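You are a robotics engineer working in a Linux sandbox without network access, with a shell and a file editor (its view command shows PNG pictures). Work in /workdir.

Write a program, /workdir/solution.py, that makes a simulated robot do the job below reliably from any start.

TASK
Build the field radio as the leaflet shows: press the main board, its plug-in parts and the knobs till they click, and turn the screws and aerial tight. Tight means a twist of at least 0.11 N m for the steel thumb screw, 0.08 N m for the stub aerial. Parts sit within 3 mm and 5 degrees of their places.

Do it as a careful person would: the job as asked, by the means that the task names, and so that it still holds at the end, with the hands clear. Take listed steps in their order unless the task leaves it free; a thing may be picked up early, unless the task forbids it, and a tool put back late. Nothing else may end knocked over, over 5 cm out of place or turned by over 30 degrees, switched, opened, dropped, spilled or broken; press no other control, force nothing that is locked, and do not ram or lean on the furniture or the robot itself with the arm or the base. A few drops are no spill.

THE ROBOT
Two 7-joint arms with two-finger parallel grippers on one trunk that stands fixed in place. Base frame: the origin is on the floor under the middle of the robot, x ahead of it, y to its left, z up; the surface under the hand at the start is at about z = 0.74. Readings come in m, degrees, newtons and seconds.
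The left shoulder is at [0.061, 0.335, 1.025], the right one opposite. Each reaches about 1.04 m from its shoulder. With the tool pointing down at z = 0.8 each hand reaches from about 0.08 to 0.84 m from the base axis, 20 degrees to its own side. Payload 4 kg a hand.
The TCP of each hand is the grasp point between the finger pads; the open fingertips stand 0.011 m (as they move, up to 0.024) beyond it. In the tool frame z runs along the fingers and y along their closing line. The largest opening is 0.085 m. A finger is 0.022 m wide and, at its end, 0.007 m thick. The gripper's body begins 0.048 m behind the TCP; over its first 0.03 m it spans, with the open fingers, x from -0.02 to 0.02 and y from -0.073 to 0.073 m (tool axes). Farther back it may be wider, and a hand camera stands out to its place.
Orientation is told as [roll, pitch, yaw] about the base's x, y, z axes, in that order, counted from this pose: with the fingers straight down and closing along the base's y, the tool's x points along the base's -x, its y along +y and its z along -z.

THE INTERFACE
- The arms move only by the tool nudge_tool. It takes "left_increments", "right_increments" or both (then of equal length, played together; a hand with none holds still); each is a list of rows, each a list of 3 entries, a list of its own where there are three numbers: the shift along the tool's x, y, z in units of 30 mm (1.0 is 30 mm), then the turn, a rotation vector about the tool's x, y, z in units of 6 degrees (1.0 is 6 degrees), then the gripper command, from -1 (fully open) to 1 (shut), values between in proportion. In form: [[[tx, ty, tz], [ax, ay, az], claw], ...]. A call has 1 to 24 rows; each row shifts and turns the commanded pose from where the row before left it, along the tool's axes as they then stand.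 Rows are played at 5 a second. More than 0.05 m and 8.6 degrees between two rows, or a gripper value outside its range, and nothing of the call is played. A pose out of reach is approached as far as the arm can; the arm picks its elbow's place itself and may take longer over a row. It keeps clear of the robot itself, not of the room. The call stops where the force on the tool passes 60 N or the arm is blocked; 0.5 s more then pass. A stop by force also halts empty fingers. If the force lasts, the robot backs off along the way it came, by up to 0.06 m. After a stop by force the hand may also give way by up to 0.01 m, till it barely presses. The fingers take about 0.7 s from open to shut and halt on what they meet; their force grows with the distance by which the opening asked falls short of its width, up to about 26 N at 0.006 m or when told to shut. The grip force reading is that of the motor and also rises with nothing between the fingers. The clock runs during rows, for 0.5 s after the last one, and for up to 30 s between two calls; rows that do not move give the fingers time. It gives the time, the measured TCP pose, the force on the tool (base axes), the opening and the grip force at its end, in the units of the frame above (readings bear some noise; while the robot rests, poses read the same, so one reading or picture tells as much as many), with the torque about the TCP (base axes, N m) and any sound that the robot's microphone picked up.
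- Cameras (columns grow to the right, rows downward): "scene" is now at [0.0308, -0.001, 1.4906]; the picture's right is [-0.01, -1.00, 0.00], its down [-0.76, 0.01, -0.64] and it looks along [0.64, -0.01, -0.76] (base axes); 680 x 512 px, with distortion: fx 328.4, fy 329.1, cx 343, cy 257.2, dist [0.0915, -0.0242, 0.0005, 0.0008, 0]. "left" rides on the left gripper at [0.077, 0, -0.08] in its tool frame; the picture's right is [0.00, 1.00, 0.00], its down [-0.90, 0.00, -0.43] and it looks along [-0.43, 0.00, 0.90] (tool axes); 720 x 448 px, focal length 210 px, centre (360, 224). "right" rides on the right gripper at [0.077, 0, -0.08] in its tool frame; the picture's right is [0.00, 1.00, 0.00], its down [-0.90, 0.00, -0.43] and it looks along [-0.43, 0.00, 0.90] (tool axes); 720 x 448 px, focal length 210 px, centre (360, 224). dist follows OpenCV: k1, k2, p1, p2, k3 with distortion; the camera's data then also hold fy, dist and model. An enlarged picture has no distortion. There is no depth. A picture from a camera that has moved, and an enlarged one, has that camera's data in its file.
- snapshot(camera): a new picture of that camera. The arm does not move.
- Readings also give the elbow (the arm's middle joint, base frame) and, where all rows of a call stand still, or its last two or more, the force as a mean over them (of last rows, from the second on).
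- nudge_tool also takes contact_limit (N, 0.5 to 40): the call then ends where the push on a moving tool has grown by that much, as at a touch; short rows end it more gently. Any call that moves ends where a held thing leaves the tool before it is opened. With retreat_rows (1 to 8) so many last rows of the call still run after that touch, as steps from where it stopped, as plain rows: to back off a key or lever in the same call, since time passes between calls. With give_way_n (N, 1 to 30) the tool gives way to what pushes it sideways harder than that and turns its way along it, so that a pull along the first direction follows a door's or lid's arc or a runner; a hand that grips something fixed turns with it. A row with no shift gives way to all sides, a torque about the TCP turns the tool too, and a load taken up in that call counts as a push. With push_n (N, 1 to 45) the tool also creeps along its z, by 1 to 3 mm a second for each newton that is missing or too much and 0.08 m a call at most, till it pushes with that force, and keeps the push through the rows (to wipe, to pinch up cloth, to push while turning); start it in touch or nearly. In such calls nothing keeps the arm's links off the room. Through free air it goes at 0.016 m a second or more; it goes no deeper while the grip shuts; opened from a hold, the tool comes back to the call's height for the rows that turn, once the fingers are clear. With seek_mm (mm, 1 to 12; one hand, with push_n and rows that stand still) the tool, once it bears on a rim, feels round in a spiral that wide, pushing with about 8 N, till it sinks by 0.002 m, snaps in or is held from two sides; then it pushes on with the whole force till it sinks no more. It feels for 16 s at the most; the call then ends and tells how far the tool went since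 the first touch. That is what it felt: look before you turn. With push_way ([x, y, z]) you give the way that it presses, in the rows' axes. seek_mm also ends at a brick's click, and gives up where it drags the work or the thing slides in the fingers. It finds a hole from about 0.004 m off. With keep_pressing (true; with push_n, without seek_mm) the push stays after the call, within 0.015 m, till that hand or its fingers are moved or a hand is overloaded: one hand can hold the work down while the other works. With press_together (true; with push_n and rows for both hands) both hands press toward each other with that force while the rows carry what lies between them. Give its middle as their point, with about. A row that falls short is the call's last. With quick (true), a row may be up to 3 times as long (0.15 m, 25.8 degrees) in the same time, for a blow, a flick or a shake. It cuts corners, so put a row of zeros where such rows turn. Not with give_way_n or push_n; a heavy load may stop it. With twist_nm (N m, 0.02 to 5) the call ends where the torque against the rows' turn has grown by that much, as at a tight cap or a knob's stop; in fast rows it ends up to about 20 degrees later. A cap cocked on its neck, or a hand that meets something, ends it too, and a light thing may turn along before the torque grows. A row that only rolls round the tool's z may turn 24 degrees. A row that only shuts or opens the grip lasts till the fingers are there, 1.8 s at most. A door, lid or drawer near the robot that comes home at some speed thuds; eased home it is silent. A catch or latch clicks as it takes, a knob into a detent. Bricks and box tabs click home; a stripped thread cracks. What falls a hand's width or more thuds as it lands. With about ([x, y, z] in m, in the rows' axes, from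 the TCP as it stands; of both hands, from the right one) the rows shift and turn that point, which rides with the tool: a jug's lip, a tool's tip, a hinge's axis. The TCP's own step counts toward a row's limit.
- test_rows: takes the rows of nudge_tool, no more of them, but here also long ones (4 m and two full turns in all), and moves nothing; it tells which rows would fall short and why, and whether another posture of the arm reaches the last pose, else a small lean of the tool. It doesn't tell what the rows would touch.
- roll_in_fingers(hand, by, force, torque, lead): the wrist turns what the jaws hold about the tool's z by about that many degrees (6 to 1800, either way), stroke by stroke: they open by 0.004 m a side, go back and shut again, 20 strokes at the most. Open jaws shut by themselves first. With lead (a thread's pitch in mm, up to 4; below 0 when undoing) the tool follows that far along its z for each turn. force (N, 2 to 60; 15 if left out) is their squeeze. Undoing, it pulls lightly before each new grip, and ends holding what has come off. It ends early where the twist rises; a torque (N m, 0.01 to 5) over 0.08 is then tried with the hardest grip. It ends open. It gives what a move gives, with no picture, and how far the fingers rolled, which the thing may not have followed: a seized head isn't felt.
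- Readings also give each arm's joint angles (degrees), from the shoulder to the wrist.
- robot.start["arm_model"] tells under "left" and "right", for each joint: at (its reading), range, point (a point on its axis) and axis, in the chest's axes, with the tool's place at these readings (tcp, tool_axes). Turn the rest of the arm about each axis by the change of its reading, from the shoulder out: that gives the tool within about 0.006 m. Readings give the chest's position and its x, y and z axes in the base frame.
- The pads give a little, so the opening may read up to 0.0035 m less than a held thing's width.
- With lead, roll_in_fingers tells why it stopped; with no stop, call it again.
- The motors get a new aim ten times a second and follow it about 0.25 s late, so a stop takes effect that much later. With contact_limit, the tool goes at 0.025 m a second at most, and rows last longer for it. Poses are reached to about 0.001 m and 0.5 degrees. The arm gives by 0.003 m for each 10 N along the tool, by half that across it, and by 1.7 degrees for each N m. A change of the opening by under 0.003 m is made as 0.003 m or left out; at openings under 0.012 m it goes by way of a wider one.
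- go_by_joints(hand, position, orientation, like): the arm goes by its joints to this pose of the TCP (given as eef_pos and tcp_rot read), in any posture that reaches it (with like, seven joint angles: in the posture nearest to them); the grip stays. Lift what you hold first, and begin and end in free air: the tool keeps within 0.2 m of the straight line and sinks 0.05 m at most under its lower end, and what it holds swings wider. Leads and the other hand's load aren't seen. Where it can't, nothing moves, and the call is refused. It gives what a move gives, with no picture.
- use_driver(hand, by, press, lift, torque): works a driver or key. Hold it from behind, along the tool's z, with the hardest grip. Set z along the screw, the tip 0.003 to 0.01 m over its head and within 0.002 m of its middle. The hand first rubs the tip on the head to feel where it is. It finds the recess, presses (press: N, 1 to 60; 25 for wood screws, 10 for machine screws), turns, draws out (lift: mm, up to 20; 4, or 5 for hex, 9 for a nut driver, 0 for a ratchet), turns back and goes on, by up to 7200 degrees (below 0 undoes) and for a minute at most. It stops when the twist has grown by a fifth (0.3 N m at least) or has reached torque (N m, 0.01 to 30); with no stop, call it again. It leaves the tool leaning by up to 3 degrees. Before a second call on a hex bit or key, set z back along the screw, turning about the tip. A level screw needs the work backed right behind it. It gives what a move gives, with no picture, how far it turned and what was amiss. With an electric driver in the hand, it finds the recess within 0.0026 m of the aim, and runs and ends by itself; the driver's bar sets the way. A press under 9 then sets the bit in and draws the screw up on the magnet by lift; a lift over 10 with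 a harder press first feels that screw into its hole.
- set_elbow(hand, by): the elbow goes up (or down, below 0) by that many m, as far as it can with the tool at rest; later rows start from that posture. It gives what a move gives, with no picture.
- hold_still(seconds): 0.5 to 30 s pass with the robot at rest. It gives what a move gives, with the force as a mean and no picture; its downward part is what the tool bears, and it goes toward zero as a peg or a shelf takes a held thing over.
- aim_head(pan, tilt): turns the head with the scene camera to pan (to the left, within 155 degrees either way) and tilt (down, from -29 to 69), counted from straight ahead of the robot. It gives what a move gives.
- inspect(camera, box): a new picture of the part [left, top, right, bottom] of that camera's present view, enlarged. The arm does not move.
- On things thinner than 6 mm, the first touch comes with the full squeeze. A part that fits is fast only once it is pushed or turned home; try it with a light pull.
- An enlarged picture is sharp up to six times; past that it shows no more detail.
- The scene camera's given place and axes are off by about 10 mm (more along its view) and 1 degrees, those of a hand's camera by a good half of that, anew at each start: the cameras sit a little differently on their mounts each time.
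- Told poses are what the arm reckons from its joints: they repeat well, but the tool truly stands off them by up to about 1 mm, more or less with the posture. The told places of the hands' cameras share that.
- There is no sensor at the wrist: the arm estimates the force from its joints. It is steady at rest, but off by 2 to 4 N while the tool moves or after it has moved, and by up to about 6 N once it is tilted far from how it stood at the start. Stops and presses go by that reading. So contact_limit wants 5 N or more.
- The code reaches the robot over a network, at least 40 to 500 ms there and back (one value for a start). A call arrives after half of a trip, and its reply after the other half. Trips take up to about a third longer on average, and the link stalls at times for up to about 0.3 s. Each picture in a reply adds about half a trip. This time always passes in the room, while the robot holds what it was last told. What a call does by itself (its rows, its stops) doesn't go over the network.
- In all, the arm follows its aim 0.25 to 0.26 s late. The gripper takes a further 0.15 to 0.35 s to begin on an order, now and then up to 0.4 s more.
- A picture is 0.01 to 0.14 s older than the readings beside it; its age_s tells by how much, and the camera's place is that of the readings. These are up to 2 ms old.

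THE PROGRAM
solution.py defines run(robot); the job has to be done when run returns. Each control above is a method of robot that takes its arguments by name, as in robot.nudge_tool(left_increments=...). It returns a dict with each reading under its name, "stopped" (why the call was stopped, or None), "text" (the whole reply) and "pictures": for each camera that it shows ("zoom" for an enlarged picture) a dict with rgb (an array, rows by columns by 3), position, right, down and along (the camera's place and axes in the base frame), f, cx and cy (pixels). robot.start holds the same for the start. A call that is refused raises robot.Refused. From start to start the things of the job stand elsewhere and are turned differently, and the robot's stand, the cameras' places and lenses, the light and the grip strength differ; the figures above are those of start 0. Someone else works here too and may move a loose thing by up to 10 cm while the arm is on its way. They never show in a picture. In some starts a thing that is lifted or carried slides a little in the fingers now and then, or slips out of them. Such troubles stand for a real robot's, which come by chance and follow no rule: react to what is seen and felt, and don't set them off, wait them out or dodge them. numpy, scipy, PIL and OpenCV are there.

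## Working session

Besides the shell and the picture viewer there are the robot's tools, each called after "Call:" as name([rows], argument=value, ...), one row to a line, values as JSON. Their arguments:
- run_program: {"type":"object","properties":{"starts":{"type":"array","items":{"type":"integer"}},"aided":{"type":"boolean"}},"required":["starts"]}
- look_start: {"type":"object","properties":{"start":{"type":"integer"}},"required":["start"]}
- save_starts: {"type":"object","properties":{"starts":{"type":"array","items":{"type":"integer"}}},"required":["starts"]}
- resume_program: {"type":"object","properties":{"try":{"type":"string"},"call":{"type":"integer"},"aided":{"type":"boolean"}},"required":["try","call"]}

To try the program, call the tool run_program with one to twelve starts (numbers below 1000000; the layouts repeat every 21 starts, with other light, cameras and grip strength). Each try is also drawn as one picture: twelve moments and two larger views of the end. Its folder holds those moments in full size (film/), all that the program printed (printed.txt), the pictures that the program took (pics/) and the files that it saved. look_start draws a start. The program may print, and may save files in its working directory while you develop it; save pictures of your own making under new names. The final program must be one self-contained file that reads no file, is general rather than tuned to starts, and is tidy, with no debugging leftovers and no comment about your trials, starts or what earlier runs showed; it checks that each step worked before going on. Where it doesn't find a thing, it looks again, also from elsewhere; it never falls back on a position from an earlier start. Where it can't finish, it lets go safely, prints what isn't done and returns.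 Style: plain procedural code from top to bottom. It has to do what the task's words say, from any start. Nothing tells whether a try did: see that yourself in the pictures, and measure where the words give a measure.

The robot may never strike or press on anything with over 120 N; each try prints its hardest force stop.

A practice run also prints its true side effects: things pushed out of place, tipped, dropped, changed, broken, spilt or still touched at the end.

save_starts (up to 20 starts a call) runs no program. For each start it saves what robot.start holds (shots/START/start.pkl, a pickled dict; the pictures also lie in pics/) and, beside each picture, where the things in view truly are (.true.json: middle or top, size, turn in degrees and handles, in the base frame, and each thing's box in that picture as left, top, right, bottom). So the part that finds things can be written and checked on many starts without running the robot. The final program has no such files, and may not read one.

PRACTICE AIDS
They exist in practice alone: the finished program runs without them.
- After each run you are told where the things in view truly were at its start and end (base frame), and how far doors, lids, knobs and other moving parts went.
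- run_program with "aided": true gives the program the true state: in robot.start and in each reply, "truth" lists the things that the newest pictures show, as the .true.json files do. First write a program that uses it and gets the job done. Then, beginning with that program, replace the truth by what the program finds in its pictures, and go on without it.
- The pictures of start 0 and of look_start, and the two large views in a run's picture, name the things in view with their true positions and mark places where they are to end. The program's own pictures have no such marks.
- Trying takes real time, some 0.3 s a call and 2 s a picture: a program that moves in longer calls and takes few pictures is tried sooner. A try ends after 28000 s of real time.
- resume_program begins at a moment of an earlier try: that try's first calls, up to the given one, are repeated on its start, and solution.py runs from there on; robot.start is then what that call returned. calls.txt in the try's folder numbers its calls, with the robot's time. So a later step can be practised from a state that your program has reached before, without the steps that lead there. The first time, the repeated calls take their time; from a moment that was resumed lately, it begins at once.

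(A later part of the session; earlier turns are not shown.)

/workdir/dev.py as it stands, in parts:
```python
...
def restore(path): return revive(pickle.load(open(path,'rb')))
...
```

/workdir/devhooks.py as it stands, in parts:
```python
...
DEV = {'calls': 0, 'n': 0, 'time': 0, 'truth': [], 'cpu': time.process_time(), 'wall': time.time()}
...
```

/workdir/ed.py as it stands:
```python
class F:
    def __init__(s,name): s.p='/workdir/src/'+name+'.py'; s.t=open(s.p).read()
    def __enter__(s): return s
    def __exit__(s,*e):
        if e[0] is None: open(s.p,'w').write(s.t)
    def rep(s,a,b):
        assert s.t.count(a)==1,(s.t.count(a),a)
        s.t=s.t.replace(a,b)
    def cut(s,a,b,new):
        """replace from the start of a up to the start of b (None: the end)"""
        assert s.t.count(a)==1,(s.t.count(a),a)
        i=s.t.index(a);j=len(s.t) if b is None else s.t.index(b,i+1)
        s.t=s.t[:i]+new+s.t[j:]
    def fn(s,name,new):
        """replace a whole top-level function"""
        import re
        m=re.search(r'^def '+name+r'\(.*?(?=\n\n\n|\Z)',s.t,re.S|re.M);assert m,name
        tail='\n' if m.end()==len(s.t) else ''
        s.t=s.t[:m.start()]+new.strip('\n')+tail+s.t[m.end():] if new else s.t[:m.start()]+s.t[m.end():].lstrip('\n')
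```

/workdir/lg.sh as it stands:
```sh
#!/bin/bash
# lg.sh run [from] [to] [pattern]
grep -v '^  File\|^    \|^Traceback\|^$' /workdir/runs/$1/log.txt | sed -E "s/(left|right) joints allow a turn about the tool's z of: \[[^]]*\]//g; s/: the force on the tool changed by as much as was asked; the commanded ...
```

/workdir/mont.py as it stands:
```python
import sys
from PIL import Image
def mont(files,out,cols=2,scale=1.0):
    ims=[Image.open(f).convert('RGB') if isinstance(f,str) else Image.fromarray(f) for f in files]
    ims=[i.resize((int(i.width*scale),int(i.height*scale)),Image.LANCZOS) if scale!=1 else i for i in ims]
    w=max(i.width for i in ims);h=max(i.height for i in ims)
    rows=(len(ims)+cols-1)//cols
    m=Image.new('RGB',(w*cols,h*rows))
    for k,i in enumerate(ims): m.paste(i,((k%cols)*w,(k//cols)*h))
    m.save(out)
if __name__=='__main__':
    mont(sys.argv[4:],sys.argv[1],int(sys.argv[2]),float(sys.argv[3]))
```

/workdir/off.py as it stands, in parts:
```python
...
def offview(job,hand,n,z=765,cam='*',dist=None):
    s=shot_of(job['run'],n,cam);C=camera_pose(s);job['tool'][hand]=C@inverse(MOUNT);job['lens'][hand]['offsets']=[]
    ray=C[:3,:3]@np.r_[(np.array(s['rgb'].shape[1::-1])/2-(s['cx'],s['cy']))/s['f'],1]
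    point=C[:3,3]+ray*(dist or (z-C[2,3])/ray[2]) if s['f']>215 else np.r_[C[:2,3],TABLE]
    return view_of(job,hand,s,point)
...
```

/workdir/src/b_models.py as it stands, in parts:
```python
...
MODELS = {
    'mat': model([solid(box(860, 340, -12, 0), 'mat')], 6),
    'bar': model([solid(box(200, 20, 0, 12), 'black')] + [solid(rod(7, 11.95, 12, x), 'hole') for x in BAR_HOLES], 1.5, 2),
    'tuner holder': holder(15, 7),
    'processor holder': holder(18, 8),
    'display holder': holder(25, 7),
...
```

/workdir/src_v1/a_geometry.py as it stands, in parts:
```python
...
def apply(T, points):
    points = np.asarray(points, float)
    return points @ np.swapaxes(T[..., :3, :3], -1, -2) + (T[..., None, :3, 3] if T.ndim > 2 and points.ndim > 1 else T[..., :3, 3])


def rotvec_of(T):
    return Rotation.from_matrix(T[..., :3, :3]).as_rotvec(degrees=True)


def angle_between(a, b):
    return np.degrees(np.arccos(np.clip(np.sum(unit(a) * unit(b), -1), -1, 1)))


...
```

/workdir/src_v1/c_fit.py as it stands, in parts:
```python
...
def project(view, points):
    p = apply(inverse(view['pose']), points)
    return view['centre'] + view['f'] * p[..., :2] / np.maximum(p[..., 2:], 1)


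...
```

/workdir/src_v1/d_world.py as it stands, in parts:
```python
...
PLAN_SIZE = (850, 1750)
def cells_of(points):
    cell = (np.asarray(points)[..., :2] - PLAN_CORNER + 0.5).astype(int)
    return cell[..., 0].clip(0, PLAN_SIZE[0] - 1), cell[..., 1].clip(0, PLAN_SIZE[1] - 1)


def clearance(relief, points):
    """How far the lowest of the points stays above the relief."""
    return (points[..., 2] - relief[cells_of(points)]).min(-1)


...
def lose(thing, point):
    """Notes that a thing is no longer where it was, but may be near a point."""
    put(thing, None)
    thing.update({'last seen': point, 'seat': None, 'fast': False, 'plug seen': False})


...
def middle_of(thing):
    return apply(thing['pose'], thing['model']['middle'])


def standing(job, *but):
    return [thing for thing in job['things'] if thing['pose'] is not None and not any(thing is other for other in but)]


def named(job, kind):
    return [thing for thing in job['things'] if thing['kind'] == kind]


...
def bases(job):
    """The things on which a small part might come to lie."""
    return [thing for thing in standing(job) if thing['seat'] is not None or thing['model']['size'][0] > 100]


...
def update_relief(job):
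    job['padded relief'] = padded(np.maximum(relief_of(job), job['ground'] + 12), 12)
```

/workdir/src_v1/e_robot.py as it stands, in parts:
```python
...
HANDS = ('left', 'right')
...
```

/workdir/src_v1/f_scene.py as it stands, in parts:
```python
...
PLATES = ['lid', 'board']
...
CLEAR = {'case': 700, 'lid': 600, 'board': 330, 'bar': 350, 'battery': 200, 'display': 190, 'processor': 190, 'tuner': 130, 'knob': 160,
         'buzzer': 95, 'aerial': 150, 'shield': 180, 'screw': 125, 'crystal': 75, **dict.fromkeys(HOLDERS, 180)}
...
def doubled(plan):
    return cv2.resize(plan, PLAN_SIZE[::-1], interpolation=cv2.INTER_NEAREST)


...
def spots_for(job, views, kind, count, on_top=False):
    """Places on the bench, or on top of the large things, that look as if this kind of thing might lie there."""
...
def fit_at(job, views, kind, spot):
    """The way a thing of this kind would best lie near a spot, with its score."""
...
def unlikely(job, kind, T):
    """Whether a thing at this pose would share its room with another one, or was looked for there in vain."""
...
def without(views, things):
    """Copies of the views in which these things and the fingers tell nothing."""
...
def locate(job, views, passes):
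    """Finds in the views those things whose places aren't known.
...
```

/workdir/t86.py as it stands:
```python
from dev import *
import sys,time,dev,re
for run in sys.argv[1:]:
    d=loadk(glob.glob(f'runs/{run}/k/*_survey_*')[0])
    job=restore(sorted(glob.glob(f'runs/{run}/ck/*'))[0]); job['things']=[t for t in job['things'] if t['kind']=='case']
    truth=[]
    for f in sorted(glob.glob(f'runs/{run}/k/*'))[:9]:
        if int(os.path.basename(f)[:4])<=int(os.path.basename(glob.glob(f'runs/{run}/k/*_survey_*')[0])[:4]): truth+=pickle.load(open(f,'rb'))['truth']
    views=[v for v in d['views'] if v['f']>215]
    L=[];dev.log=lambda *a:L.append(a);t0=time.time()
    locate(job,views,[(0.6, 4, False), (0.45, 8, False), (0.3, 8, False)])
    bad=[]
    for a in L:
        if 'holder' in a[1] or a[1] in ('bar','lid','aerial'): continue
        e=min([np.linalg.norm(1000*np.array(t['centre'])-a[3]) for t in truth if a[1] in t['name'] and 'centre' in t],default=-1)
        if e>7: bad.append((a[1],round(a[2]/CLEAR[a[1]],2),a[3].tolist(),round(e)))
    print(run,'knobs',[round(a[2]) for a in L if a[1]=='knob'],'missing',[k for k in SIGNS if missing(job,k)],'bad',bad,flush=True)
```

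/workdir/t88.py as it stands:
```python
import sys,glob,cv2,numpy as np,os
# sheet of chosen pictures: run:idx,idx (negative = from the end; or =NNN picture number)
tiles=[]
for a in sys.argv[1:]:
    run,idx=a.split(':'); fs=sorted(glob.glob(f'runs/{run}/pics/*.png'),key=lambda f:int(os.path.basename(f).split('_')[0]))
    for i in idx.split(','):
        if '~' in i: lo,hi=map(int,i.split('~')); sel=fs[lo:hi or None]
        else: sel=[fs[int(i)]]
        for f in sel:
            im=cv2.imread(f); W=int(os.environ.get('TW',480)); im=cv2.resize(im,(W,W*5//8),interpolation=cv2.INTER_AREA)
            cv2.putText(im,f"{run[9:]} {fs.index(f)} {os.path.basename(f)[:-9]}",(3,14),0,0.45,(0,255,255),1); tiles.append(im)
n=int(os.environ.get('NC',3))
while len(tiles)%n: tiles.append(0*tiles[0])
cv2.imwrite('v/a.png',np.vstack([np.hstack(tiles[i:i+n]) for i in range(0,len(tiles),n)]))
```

```bash
cd /workdir && export OMP_NUM_THREADS=1 OPENBLAS_NUM_THREADS=1 && cat > t94.py <<'E'
from off import *
import dev,sys,time
S={'a':({'left':[820,821,824,825,828,829,832,833],'right':[839,840]},3),
   'b':({'left':[845,846,849,850,853,854,857,858,861,862,865,866,869,870,873,874],'right':[879,880,883,884,888,889,892,893]},5),
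   'c':({'left':[923,924,927,928,931,932,935,936,939,940,943,944,947,948,951,952],'right':[957,958,961,962,965,966,969,970]},5)}
for key in sys.argv[1]:
    job=restore('j2118_2.pkl');job['tool']={};job['now']={h+'_gripper_width':0.0852 for h in HANDS}
    me=[t for t in named(job,'screw') if t['seat'] is None][0];lose(me,None);update_relief(job)
    job['searches']=1;job['vain searches']=int(key!='a');job['dbg']=[]
    views=[offview(job,h,n,752) for h in HANDS for n in S[key][0][h]]
    passes = [(0.6, 4, False), (0.45, 8, False), (0.55, 10, True), (0.3, 8, False), (0.35, 16, True)][:S[key][1]]
    t0=time.time();locate(job,views,passes)
    print(key,f'{time.time()-t0:.0f}s')
    seen=set()
    for T,s,k in sorted(job['dbg'],key=lambda x:-x[1]):
        if T is not None and (r:=(k,round(s),tuple(apply(T,MODELS[k]['middle']).round().tolist()),round(float(angle_between(T[:3,2],Z))),bool(unlikely(job,k,T)))) not in seen and len(seen)<8: seen.add(r);print('  ',r)
    vs=without(views,standing(job,*bases(job),me))
    print('  on-top spots',[s[:2].tolist() for s in spots_for(job,vs,'screw',17,True)])
    for spot in [(750,120,800)]:
        T,s=fit_at(job,vs,'screw',np.array(spot,float));print('  at truth',round(s),apply(T,me['model']['middle']).round(),round(float(angle_between(T[:3,2],Z))))
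E
(python t94.py ab > o94a.txt 2>&1 &); python t94.py c > o94b.txt 2>&1; sleep 25; cat o94a.txt o94b.txt
```

```text
located screw 135 [751. 120. 804.] 179 True
a 6s
   ('screw', 135, (751.0, 120.0, 804.0), 179, True)
   ('screw', 99, (654.0, 117.0, 797.0), 15, True)
   ('screw', 83, (655.0, 318.0, 796.0), 8, True)
   ('screw', 68, (760.0, 323.0, 801.0), 65, True)
   ('screw', 57, (571.0, -97.0, 763.0), 59, True)
   ('screw', 54, (565.0, -145.0, 769.0), 2, False)
   ('screw', 41, (571.0, -70.0, 761.0), 66, True)
   ('screw', 40, (482.0, 10.0, 751.0), 69, False)
  on-top spots [[664.0, 320.0], [754.0, 118.0], [658.0, 116.0], [764.0, 316.0], [680.0, 176.0], [562.0, -90.0], [680.0, 276.0], [714.0, 196.0], [678.0, 226.0], [582.0, -58.0], [714.0, 136.0], [562.0, -142.0], [716.0, 278.0], [566.0, -28.0], [576.0, 44.0], [724.0, 334.0], [640.0, 188.0]]
  at truth 130 [751. 119. 802.] 175
located screw 64 [ 420. -211.  754.] 59 False
b 4s
   ('screw', 64, (420.0, -211.0, 754.0), 59, True)
   ('screw', 50, (435.0, -151.0, 759.0), 97, False)
   ('screw', 40, (470.0, 237.0, 754.0), 162, False)
   ('screw', 28, (434.0, 447.0, 754.0), 29, False)
   ('screw', 27, (520.0, -198.0, 748.0), 47, False)
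   ('screw', 25, (889.0, 13.0, 759.0), 49, True)
   ('screw', 23, (735.0, 701.0, 747.0), 59, True)
   ('screw', 14, (565.0, 35.0, 764.0), 2, False)
  on-top spots [[662.0, 114.0], [660.0, 316.0], [754.0, 118.0], [760.0, 318.0], [580.0, -38.0], [680.0, 178.0], [680.0, 226.0], [678.0, 278.0], [576.0, -148.0], [716.0, 194.0], [714.0, 276.0], [714.0, 138.0], [564.0, -84.0], [562.0, 24.0], [640.0, 232.0], [640.0, 194.0]]
  at truth 127 [751. 119. 803.] 178
located screw 64 [ 423. -246.  753.] 69 False
c 5s
   ('screw', 64, (423.0, -246.0, 753.0), 69, True)
   ('screw', 50, (887.0, 17.0, 758.0), 11, True)
   ('screw', 49, (969.0, 412.0, 756.0), 9, False)
   ('screw', 49, (438.0, -200.0, 763.0), 161, False)
   ('screw', 32, (566.0, 36.0, 764.0), 2, False)
   ('screw', 24, (565.0, -145.0, 769.0), 2, False)
   ('screw', 20, (566.0, -24.0, 765.0), 2, False)
   ('screw', 10, (999.0, 556.0, 760.0), 122, False)
  on-top spots [[752.0, 118.0], [660.0, 320.0], [654.0, 116.0], [760.0, 318.0], [576.0, -32.0], [680.0, 178.0], [680.0, 278.0], [678.0, 226.0], [714.0, 198.0], [578.0, -84.0], [568.0, 38.0], [714.0, 136.0], [572.0, -148.0], [718.0, 276.0], [640.0, 238.0]]
  at truth 133 [751. 119. 803.] 179
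```

```bash
cd /workdir && TW=520 NC=3 python t88.py 027_start2118:879~900 && ls -la v/a.png
```

```text
Traceback (most recent call last):
  File "/workdir/t88.py", line 14, in <module>
    cv2.imwrite('v/a.png',np.vstack([np.hstack(tiles[i:i+n]) for i in range(0,len(tiles),n)]))
                          ~~~~~~~~~^^^^^^^^^^^^^^^^^^^^^^^^^^^^^^^^^^^^^^^^^^^^^^^^^^^^^^^^^^
ValueError: need at least one array to concatenate
```

View /workdir/v/a.png

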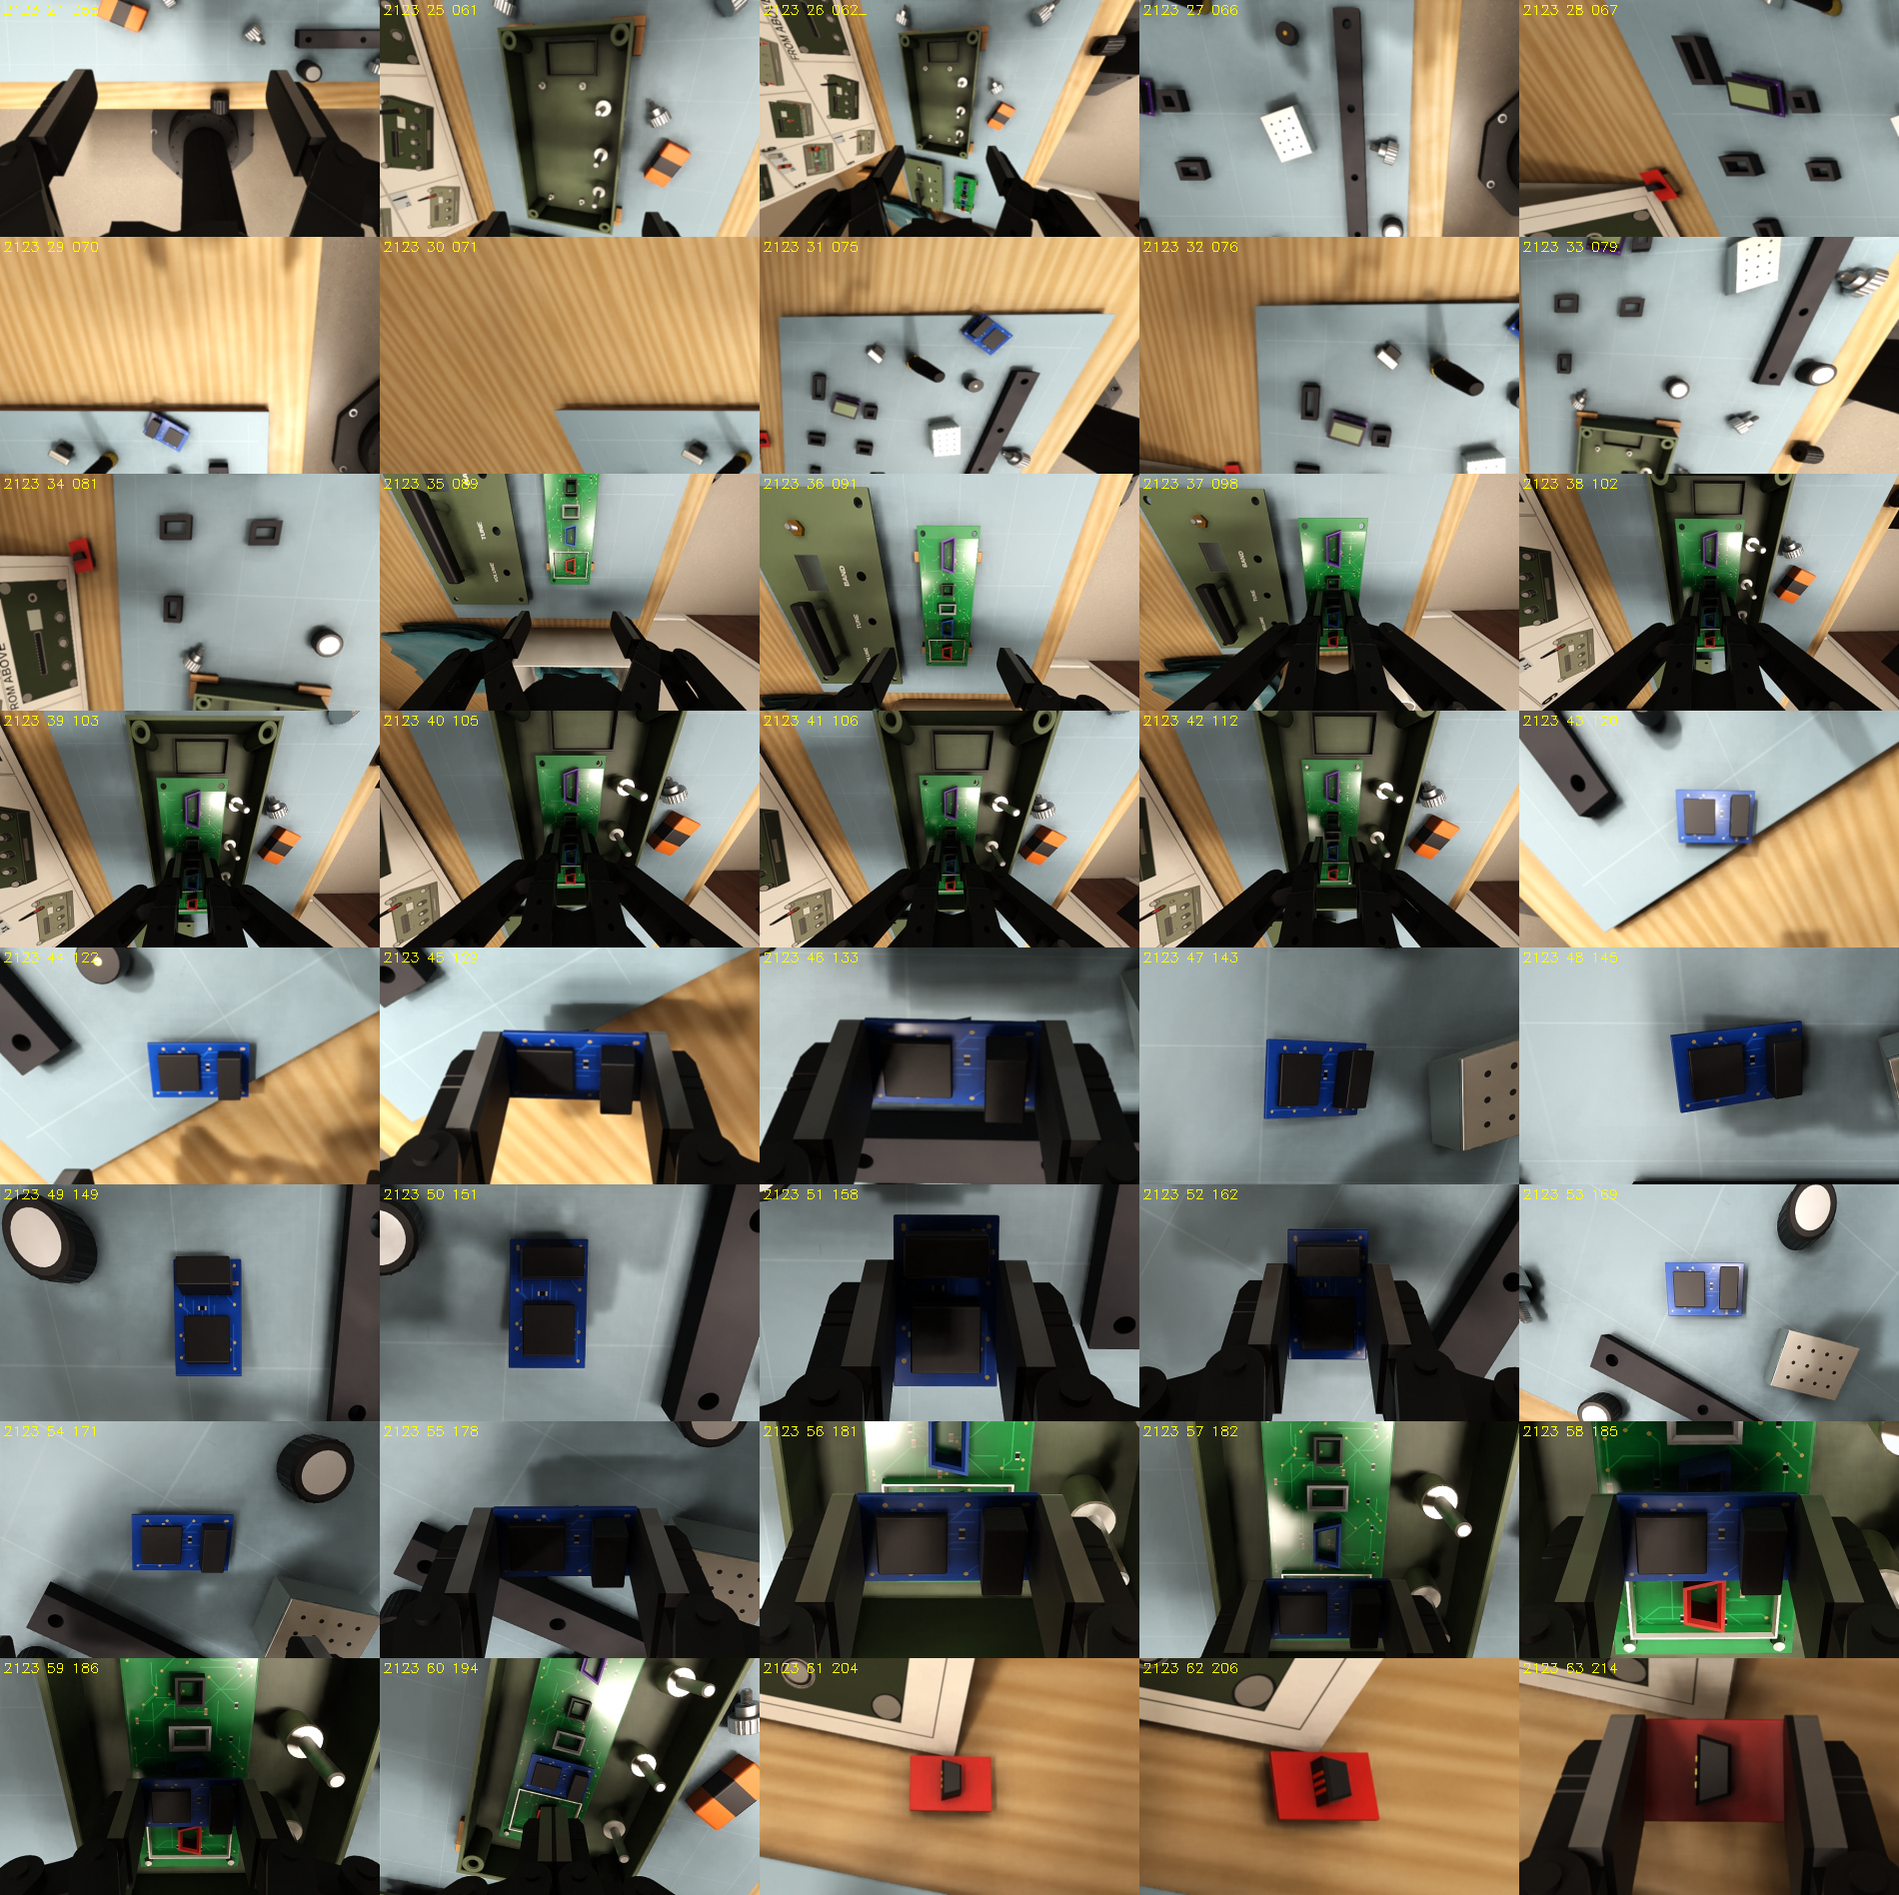

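```bash
cd /workdir && export OMP_NUM_THREADS=1 OPENBLAS_NUM_THREADS=1 && cat > t95.py <<'E'
from off import *
job=restore('j2118_2.pkl');job['tool']={};job['now']={h+'_gripper_width':0.0852 for h in HANDS}
ims=[]
for n in (879,883,892,898,900,957):
    v=offview(job,'right',n,752);im=v['rgb'].copy()
    for p in [(420,-211,754),(423,-246,753),(435,-151,759)]:
        u=project(v,np.array(p,float));cv2.circle(im,(int(u[0]),int(u[1])),20,(255,0,255),1)
    ims.append(im[...,::-1])
cv2.imwrite('v/a.png',np.vstack([np.hstack(ims[i:i+2]) for i in (0,2,4)]))
b=job['bench'];print([(y,int(np.flatnonzero(b[:,y+800])[0])+250) for y in range(-400,600,100)], job['mat'][:3,3])
E
python t95.py
```

```text
[(-400, 278), (-300, 250), (-200, 250), (-100, 250), (0, 320), (100, 474), (200, 478), (300, 478), (400, 478), (500, 484)] [683.78 218.02 752.71]
```

View /workdir/v/a.png

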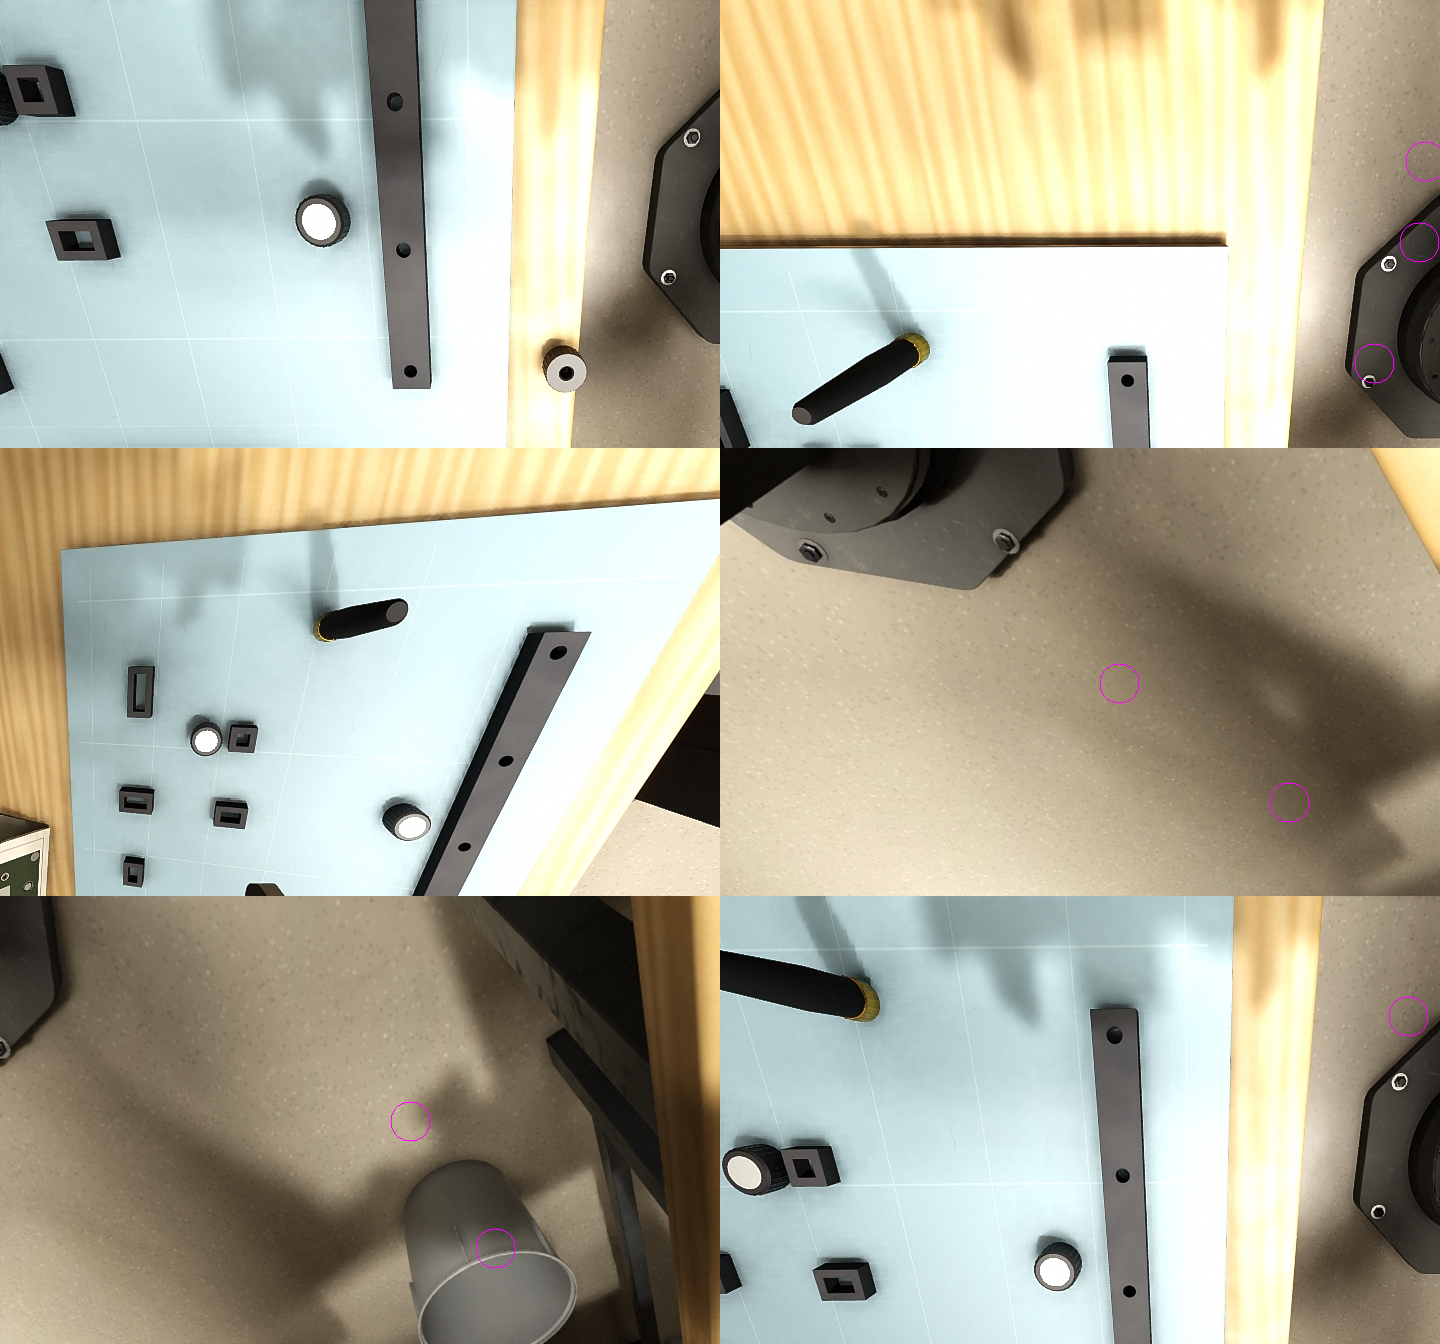

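```bash
cd /workdir && export OMP_NUM_THREADS=1 OPENBLAS_NUM_THREADS=1 && cat > t96.py <<'E'
from dev import *
seen={}
for run in sorted(glob.glob('runs/02[0-5]_start*'))[::-1]+sorted(glob.glob('runs/01[6-9]_start*'))[::-1]:
    cks=sorted(glob.glob(f'{run}/ck/*'));lay=int(run.split('start')[1])%21
    if not cks or int(os.path.basename(cks[0])[:4])>100 or lay in seen: continue
    try: job=restore(cks[0]);job['bench']
    except Exception as e: continue
    seen[lay]=1;M=job['mat']
    edge=[]
    for a in range(-500,501,100):
        pts=apply(M,np.c_[np.full(400,a),-170-np.arange(400.),np.zeros(400)])
        if pts[-1,0]>pts[0,0]: pts=apply(M,np.c_[np.full(400,a),170+np.arange(400.),np.zeros(400)])
        on=job['bench'][cells_of(pts)];edge.append(int(np.argmin(on)) if not on.all() else 999)
    front=apply(M,MODELS['mat']['corners'])[:,0].min()
    print(run[5:],lay,'front',round(front),'yaw',round(rotvec_of(M)[2],1),edge,'nearest thing',round(min(middle_of(t)[0] for t in standing(job))-front))
E
python t96.py
```

```text
025_start56 14 front 513 yaw -89.9 [160, 214, 195, 79, 37, 39, 47, 41, 39, 95, 97] nearest thing 21
025_start54 12 front 514 yaw -90.0 [0, 222, 56, 40, 40, 42, 40, 204, 40, 13, 23] nearest thing -24
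025_start53 11 front 513 yaw -90.0 [92, 130, 38, 40, 38, 38, 40, 40, 38, 26, 40] nearest thing -23
025_start52 10 front 514 yaw -90.0 [0, 46, 39, 43, 39, 39, 41, 41, 39, 13, 39] nearest thing -18
025_start50 8 front 512 yaw -89.7 [157, 105, 92, 42, 38, 41, 39, 44, 40, 41, 41] nearest thing 13
025_start46 4 front 515 yaw -90.0 [191, 201, 112, 212, 40, 94, 218, 12, 12, 12, 999] nearest thing -23
025_start44 2 front 515 yaw -90.1 [204, 149, 99, 49, 41, 41, 41, 42, 40, 40, 118] nearest thing -27
025_start42 0 front 513 yaw -90.0 [195, 141, 85, 175, 39, 41, 65, 53, 36, 38, 104] nearest thing -19
023_start60 18 front 514 yaw -90.0 [39, 45, 35, 41, 39, 39, 39, 41, 39, 39, 41] nearest thing -29
023_start37 16 front 514 yaw -90.1 [175, 49, 147, 67, 39, 40, 40, 46, 12, 97, 117] nearest thing -9
023_start34 13 front 513 yaw -89.8 [999, 999, 110, 189, 41, 103, 220, 42, 39, 67, 41] nearest thing 6
023_start30 9 front 513 yaw -90.1 [0, 101, 109, 41, 39, 43, 38, 46, 38, 38, 246] nearest thing 14
023_start28 7 front 514 yaw -90.1 [195, 210, 999, 196, 40, 46, 224, 39, 17, 169, 179] nearest thing 12
023_start27 6 front 516 yaw -89.9 [157, 65, 43, 61, 41, 41, 49, 47, 41, 41, 42] nearest thing -13
023_start26 5 front 514 yaw -90.0 [221, 221, 220, 176, 40, 96, 220, 40, 40, 38, 999] nearest thing -1
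023_start22 1 front 514 yaw -90.2 [0, 999, 999, 92, 62, 165, 81, 18, 18, 44, 53] nearest thing -8
020_start40 19 front 516 yaw -90.1 [214, 244, 168, 42, 42, 41, 215, 41, 19, 13, 41] nearest thing 2
020_start38 17 front 512 yaw -90.2 [236, 999, 257, 203, 39, 86, 86, 999, 36, 87, 95] nearest thing -9
020_start36 15 front 514 yaw -90.0 [169, 39, 51, 39, 39, 39, 39, 55, 15, 45, 45] nearest thing -17
020_start24 3 front 514 yaw -90.1 [163, 40, 40, 38, 38, 38, 40, 41, 39, 39, 59] nearest thing 1
```

```bash
cd /workdir && export OMP_NUM_THREADS=1 OPENBLAS_NUM_THREADS=1 && python - <<'E'
from ed import F
with F('f_scene') as f:
    f.rep('''    job['bench'] = doubled(table) > 0
''','''    behind = np.arange(PLAN_SIZE[0])[:, None] - cells[0].min()
    job['bench'] = (doubled(table) > 0) & (behind > -50)
''')
    f.rep('''    ground[~job['bench'] & (np.arange(PLAN_SIZE[0])[:, None] > cells[0].min() + 50)] += 300''','''    ground[~job['bench'] & (behind > 50)] += 300''')
    f.rep('''    """The table with the mat on it; wherever else the table isn't seen behind the mat's front edge, something tall is assumed."""''',
'''    """The table with the mat on it; wherever else the table isn't seen behind the mat's front edge, something tall is assumed.

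    The floor may look like wood, so the table is taken to end just in front of the mat.
    """''')
    f.rep('''    if kind not in PLATES and clearance(job['ground'], points) < -100:
        return True
''','''    if DEV.get('rule') and kind not in PLATES and clearance(job['ground'], points) < -100:
        return True
''')
    f.rep('''    passes = [(0.6, 4, False), (0.45, 8, False), (0.55, 10, True), (0.3, 8, False), (0.35, 16, True)]''',
'''    passes = [(0.6, 4, False), (0.8, 10, True), (0.45, 8, False), (0.55, 10, True), (0.3, 8, False), (0.35, 16, True)]''')
    f.rep("passes[:3], False, None","passes[:4], False, None")
E
(python t86.py 023_start26 025_start44 > o86a.txt 2>&1 &); python t86.py 023_start28 023_start60 > o86b.txt 2>&1; sleep 20; cat o86a.txt o86b.txt; grep -n "^def log" -A8 devhooks.py; ls runs/025_start44; ./lg.sh 025_start44 0 120 located | head -30
```

```text
023_start26 knobs [167, 161, 145] missing [] bad [('crystal', 0.72, [886.0, -115.0, 760.0], 392)]
025_start44 knobs [192, 191, 119] missing [] bad []
023_start28 knobs [168, 153] missing ['knob'] bad []
023_start60 knobs [190, 166, 136] missing [] bad []
8:def log(*a):
9-    with open('log.txt', 'a') as f: print(f"[{DEV['calls']} {DEV['time']:.0f}s w{time.time() - DEV['wall']:.0f}]", *a, file=f)
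10-def six_of(D, at):
11-    return np.r_[apply(D, at) - at, rotvec_of(D)].round(1)
12-def keep(tag, views, **data):
13-    DEV['n'] += 1
14-    os.makedirs('k', exist_ok=True)
15-    vs = [{**{a: b for a, b in v.items() if a not in ('image', 'rgb', 'colours', 'around', 'mask', 'load', 'screens')}, 'png': cv2.imencode('.jpg', v['rgb'], [cv2.IMWRITE_JPEG_QUALITY, 98, cv2.IMWRITE_JPEG_SAMPLING_FACTOR, cv2.IMWRITE_JPEG_SAMPLING_FACTOR_444])[1],
16-           'mask': cv2.imencode('.png', v['mask'])[1], 'load': v['load'] and (v['load'][0]['kind'], v['load'][1])} for v in views]
calls.txt
ck
film
film.png
k
log.txt
pics
printed.txt
solution.py
texts.txt
[70 80s w143] located lid 871 [770. 399. 783.] 0 False
[70 80s w149] located board 526 [645. 394. 772.] 0 False
[70 80s w155] located bar 541 [ 567. -155. 757.] 1 False
[70 80s w191] located display 243 [ 755. -196. 761.] 2 False
[70 80s w192] located processor 240 [ 616. -291. 760.] 2 False
[70 80s w192] located tuner 149 [ 896. -112. 748.] 177 False
[70 80s w192] located battery 215 [596. 134. 761.] 0 False
[70 80s w227] located display holder 186 [ 795. -221. 758.] 1 False
[70 80s w227] located processor holder 162 [ 795. -136. 757.] 1 False
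[70 80s w227] located crystal holder 146 [ 720. -131. 758.] 1 False
[70 80s w227] located buzzer holder 128 [ 720. -190. 758.] 1 False
[70 80s w227] located tuner holder 115 [795. -66. 758.] 0 False
[70 80s w273] located knob 160 [531. -69. 761.] 2 False
[70 80s w273] located knob 149 [653. -43. 762.] 2 False
[70 80s w273] located buzzer 103 [ 613. -238. 761.] 1 False
[70 80s w273] located knob 117 [488. 29. 751.] 90 False
[70 80s w273] located aerial 119 [ 680. -260. 800.] 0 False
[70 80s w292] located shield 271 [ 622. -164. 762.] 2 False
[70 80s w292] located screw 170 [ 540. -149. 761.] 89 False
[70 80s w292] located crystal 98 [ 724. -269. 760.] 93 False
[70 80s w292] located screw 161 [615. 79. 760.] 93 False
[70 80s w292] located screw 157 [768. -19. 762.] 90 False
[70 80s w292] located screw 152 [570. -9. 762.] 91 False
```

```bash
cd /workdir && export OMP_NUM_THREADS=1 OPENBLAS_NUM_THREADS=1 && python - <<'E'
from ed import F
with F('f_scene') as f:
    f.rep('''def unlikely(job, kind, T):
    """Whether a thing at this pose would share its room with another one, or was looked for there in vain."""''','''def unlikely(job, kind, T, faint):
    """Whether a thing at this pose would share its room with another one, or was looked for there in vain.

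    A faint find that touches something tall is unlikely too, since the leaflet's drawings can pass for parts.
    """''')
    f.rep("if DEV.get('rule') and kind not in PLATES","if faint and kind not in PLATES")
    f.rep("not unlikely(job, kind, T):","not unlikely(job, kind, T, score < 2 * least * CLEAR[kind]):")
E
sed -i 's/bool(unlikely(job,k,T))/bool(unlikely(job,k,T,True))/; s/passes = \[(0.6, 4, False), (0.45/passes = [(0.6, 4, False), (0.8, 10, True), (0.45/; s/,3),$/,4),/; s/,5)/,6)/' t94.py
(python t86.py 023_start26 025_start44 025_start42 025_start46 025_start50 025_start52 > o86a.txt 2>&1 &); python t94.py abc | cut -c1-120 | grep -v "^   ("; python t86.py 025_start53 025_start54 025_start56 023_start22 023_start37 > o86b.txt 2>&1; sleep 20; cat o86a.txt o86b.txt
```

```text
located screw 135 [751. 120. 804.] 179 True
a 6s
  on-top spots [[664.0, 320.0], [754.0, 118.0], [658.0, 116.0], [764.0, 316.0], [680.0, 176.0], [562.0, -90.0], [680.0, 
  at truth 130 [751. 119. 802.] 175
located screw 131 [750. 120. 804.] 178 True
b 6s
  on-top spots [[662.0, 114.0], [660.0, 316.0], [754.0, 118.0], [760.0, 318.0], [580.0, -38.0], [680.0, 178.0], [680.0, 
  at truth 127 [751. 119. 803.] 178
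located screw 135 [751. 119. 804.] 177 True
c 6s
  on-top spots [[752.0, 118.0], [660.0, 320.0], [654.0, 116.0], [760.0, 318.0], [576.0, -32.0], [680.0, 178.0], [680.0, 
  at truth 133 [751. 119. 803.] 179
023_start26 knobs [167, 161, 145] missing [] bad []
025_start44 knobs [192, 191, 119] missing [] bad []
025_start42 knobs [184, 152, 89] missing [] bad []
025_start46 knobs [162, 158, 155] missing [] bad []
025_start50 knobs [191, 186, 184] missing [] bad []
025_start52 knobs [175, 175, 145] missing [] bad []
025_start53 knobs [180, 179] missing ['knob'] bad []
025_start54 knobs [194, 163, 88] missing [] bad []
025_start56 knobs [181, 168, 139] missing [] bad []
023_start22 knobs [154, 153, 151] missing [] bad []
023_start37 knobs [182, 180, 132] missing [] bad []
```

```bash
cd /workdir; ./lg.sh 025_start53 0 140 "located knob"; ls runs/026_start20; cat runs/026_start20/printed.txt; grep -v -E "test_rows|inspect|nudge_tool$" runs/026_start20/calls.txt | head -20; for r in runs/026_* runs/027_*; do echo $r $(tail -1 $r/calls.txt); grep -v "built" $r/printed.txt | sort | uniq -c; done
```

```text
[70 110s w302] located knob 147 [542. 36. 762.] 1 False
[70 110s w302] located knob 147 [517. 90. 762.] 1 False
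calls.txt
film
film.png
pics
printed.txt
solution.py
Trouble: the fingers missed the crystal.
Trouble: the crystal is not where it was.
Trouble: the buzzer slipped out of the fingers.
The radio is built.
13 24.5 s snapshot
54 66.3 s snapshot
439 774.8 s set_elbow
502 875.0 s set_elbow
541 969.6 s roll_in_fingers
543 1016.1 s roll_in_fingers
545 1062.6 s roll_in_fingers
547 1105.6 s roll_in_fingers
553 1117.3 s set_elbow
565 1136.4 s set_elbow
597 1226.4 s roll_in_fingers
599 1271.8 s roll_in_fingers
601 1317.2 s roll_in_fingers
603 1370.0 s roll_in_fingers
620 1396.7 s set_elbow
650 1492.7 s roll_in_fingers
652 1539.7 s roll_in_fingers
654 1586.0 s roll_in_fingers
656 1628.9 s roll_in_fingers
705 1724.0 s set_elbow
runs/026_start20 862 2256.6 s nudge_tool
      1 Trouble: the buzzer slipped out of the fingers.
      1 Trouble: the crystal is not where it was.
      1 Trouble: the fingers missed the crystal.
runs/026_start2101 676 2156.7 s nudge_tool
runs/026_start2105 723 2020.3 s nudge_tool
runs/026_start2110 741 1984.2 s nudge_tool
runs/027_start2103 764 2188.5 s nudge_tool
      1 Trouble: the processor is not where it was.
runs/027_start2107 807 2277.2 s nudge_tool
      1 Trouble: the crystal is not where it was.
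      1 Trouble: the fingers missed the crystal.
runs/027_start2112 812 2260.9 s nudge_tool
      1 Trouble: the fingers missed the processor.
      1 Trouble: the processor is not where it was.
runs/027_start2114 826 2155.2 s nudge_tool
      1 Trouble: the shield is not where it was.
runs/027_start2116 790 2200.2 s nudge_tool
runs/027_start2118 2069 3759.8 s nudge_tool
      1 Not done: screw, knob, aerial.
      1 Trouble: the board slipped out of the fingers.
      1 Trouble: the fingers missed the screw.
      1 Trouble: the screw did not go in.
      1 Trouble: the screw is not in its place.
     17 Trouble: the screw is not to be seen.
     16 Trouble: the screw is not where it was.
      1 Trouble: the screw slipped out of the fingers.
runs/027_start2119 874 2278.8 s nudge_tool
      1 Trouble: the display slipped out of the fingers.
      1 Trouble: the fingers missed the battery.
runs/027_start2123 866 2317.8 s nudge_tool
      1 Trouble: the knob is not where it was.
```

```bash
cd /workdir && cat e6.py; echo ------; cat e7.py; echo -----; cat devhooks.py; cat lg.sh; cat t88.py
```

```text
_attempt = attempt
def attempt(step, job, *arguments):
    try:
        return _attempt(step, job, *arguments)
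    except Exception:
        log('CRASH', traceback.format_exc()[-1200:].replace('\n', ' | '))
        DEV['crashes'] = DEV.get('crashes', 0) + 1
        if DEV['crashes'] > 4: job['vain searches'] = 9
        return False
_survey = survey
def survey(job):
    _survey(job)
    log([(t['kind'], middle_of(t).round().tolist()) for t in job['things']], [six_of(job['lens'][h]['error'], np.zeros(3)) for h in HANDS])
------
_call = call
def call(job, name, **arguments):
    if name == 'roll_in_fingers' and arguments['torque'] == TORQUES['screw']: arguments['by'] = 100
    return _call(job, name, **arguments)
def _quick(job, thing):
    if thing['kind'] == 'screw':
        thing['rolled'] = 9999
        return True
DEV['quick'] = _quick
_sits = sits_right
def sits_right(job, views, thing):
    return _sits(job, views, thing) or thing['kind'] == 'screw'
-----


# DEV HOOKS
import pickle, os, time, zlib, traceback
np.set_printoptions(precision=2, suppress=True, linewidth=250)
DEV = {'calls': 0, 'n': 0, 'time': 0, 'truth': [], 'cpu': time.process_time(), 'wall': time.time()}
START = int(os.getcwd().split('start')[-1].split('_')[0]) if 'start' in os.getcwd() else -1
def log(*a):
    with open('log.txt', 'a') as f: print(f"[{DEV['calls']} {DEV['time']:.0f}s w{time.time() - DEV['wall']:.0f}]", *a, file=f)
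def six_of(D, at):
    return np.r_[apply(D, at) - at, rotvec_of(D)].round(1)
def keep(tag, views, **data):
    DEV['n'] += 1
    os.makedirs('k', exist_ok=True)
    vs = [{**{a: b for a, b in v.items() if a not in ('image', 'rgb', 'colours', 'around', 'mask', 'load', 'screens')}, 'png': cv2.imencode('.jpg', v['rgb'], [cv2.IMWRITE_JPEG_QUALITY, 98, cv2.IMWRITE_JPEG_SAMPLING_FACTOR, cv2.IMWRITE_JPEG_SAMPLING_FACTOR_444])[1],
           'mask': cv2.imencode('.png', v['mask'])[1], 'load': v['load'] and (v['load'][0]['kind'], v['load'][1])} for v in views]
    pickle.dump(dict(views=vs, truth=DEV['truth'], **data), open(f"k/{DEV['calls']:04d}_{tag}_{data.get('kind', '')}.pkl", 'wb'))
def trace(job, name, arguments, reply):
    DEV['calls'] += 1
    DEV['time'] = reply.get('time', DEV['time'])
    if reply.get('pictures') and 'truth' in reply: DEV['truth'] = reply['truth']
    options = {k: v for k, v in arguments.items() if not k.endswith('increments') and k != 'push_way'}
    with open('texts.txt', 'a') as f: print(DEV['calls'], name, options, reply['text'], file=f)
    if name in ('inspect', 'snapshot'): return
    if name == 'test_rows':
        if 'every row' not in reply['text']: log('test_rows', reply['text'][:300].replace('\n', ' '))
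        return
    extra = [l for l in reply['text'].split('\n') if not re.match(r'(time|left_|right_|chest|head pan|truth|left joints|right joints)', l)]
    if (options and list(options) != ['contact_limit']) or (reply['stopped'] and 'as much as was asked' not in reply['text']) or 'heard' in reply['text']:
        hand = arguments.get('hand') or ('left' if 'left_increments' in arguments else 'right')
        log(' ', name, options, hand, (1000 * np.array(reply[hand + '_eef_pos'])).round(1), 'F', np.array(reply[hand + '_contact_force']), 'w', round(1000 * reply[hand + '_gripper_width'], 1), '|', ' '.join(extra)[:400])
def versus(kind, T):
    m = MODELS[kind]; c = apply(T, m['middle'] - (0, 0, 2 * (kind == 'lid')))
    ts = [t for t in DEV['truth'] if kind in t['name'] and 'centre' in t]
    if not ts: return ''
    t = min(ts, key=lambda t: np.linalg.norm(1000 * np.array(t['centre']) - c))
    yaw = np.degrees(np.arctan2(T[1, 0], T[0, 0])); period = 360 / m['fold']
    dyaw = '' if m['fold'] == ROUND or t.get('tilt', 0) > 45 else f" yaw {(yaw - t['yaw'] + period / 2) % period - period / 2:.0f}"
    return f"<err {(c - 1000 * np.array(t['centre'])).round(1)}{dyaw} tilt {angle_between(T[:3, 2], Z):.0f}/{t.get('tilt')}>"
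def state_of(job):
    things = [{k: v for k, v in t.items() if k not in ('model', 'imprint')} for t in job['things']]
    held = {h: v and ([t is v[0] for t in job['things']].index(True), v[1]) for h, v in job['held'].items()}
    big = ('ground', 'bench', 'bare mat')
    state = {k: v for k, v in job.items() if k not in ('robot', 'things', 'padded relief', 'held', 'dbg', 'radio', 'at work') + big}
    state['now'] = {k: v for k, v in job['now'].items() if k not in ('pictures', 'text')}
    return state, things, held, DEV['calls'], zlib.compress(pickle.dumps({k: job[k] for k in big}), 1)
def checkpoint(job, tag=''):
    os.makedirs('ck', exist_ok=True)
    pickle.dump(state_of(job), open(f"ck/{DEV['calls']:04d}.pkl", 'wb'))
    log('==', tag, 'cpu', round(time.process_time() - DEV['cpu']))
def revive(state):
    job, things, held, DEV['calls'], blob = state
    job.update(pickle.loads(zlib.decompress(blob)))
    job.update(things=[{**new_thing(t['kind'], t['pose']), **t} for t in things])
    job['held'] = {h: v and (job['things'][v[0]], v[1]) for h, v in held.items()}
    job['at work'] = None
    for k, v in {'click': False, 'vain searches': 0, 'spoilt': []}.items(): job.setdefault(k, v)
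    for lens in job['lens'].values(): lens.setdefault('told mount', MOUNT)
    update_radio(job)
    return job
def restore(robot, path):
    job = revive(pickle.load(open(path, 'rb')))
    job['robot'] = robot
    return job
#!/bin/bash
# lg.sh run [from] [to] [pattern]
grep -v '^  File\|^    \|^Traceback\|^$' /workdir/runs/$1/log.txt | sed -E "s/(left|right) joints allow a turn about the tool's z of: \[[^]]*\]//g; s/: the force on the tool changed by as much as was asked; the commanded pose now lies on the row's line, as far along as the tool got//; s/nudge_tool //; s/([0-9]\.[0-9]{2})[0-9]+/\1/g; s/\.0,/,/g; s/\.0\]/]/g; s/'//g; s/  +/ /g" | awk -v a=${2:-0} -v b=${3:-99999} '{n=substr($1,2)+0; if(substr($1,1,1)!="[") n=last; last=n; if(n>=a&&n<=b) print}' | grep -E "${4:-.}" | cut -c1-${W:-260}
import sys,glob,cv2,numpy as np,os
# sheet of chosen pictures: run:idx,idx (negative = from the end; or =NNN picture number)
tiles=[]
for a in sys.argv[1:]:
    run,idx=a.split(':'); fs=sorted(glob.glob(f'runs/{run}/pics/*.png'),key=lambda f:int(os.path.basename(f).split('_')[0]))
    for i in idx.split(','):
        if '~' in i: lo,hi=map(int,i.split('~')); sel=fs[lo:hi or None]
        else: sel=[fs[int(i)]]
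        for f in sel:
            im=cv2.imread(f); W=int(os.environ.get('TW',480)); im=cv2.resize(im,(W,W*5//8),interpolation=cv2.INTER_AREA)
            cv2.putText(im,f"{run[9:]} {fs.index(f)} {os.path.basename(f)[:-9]}",(3,14),0,0.45,(0,255,255),1); tiles.append(im)
n=int(os.environ.get('NC',3))
while len(tiles)%n: tiles.append(0*tiles[0])
cv2.imwrite('v/a.png',np.vstack([np.hstack(tiles[i:i+n]) for i in range(0,len(tiles),n)]))
```

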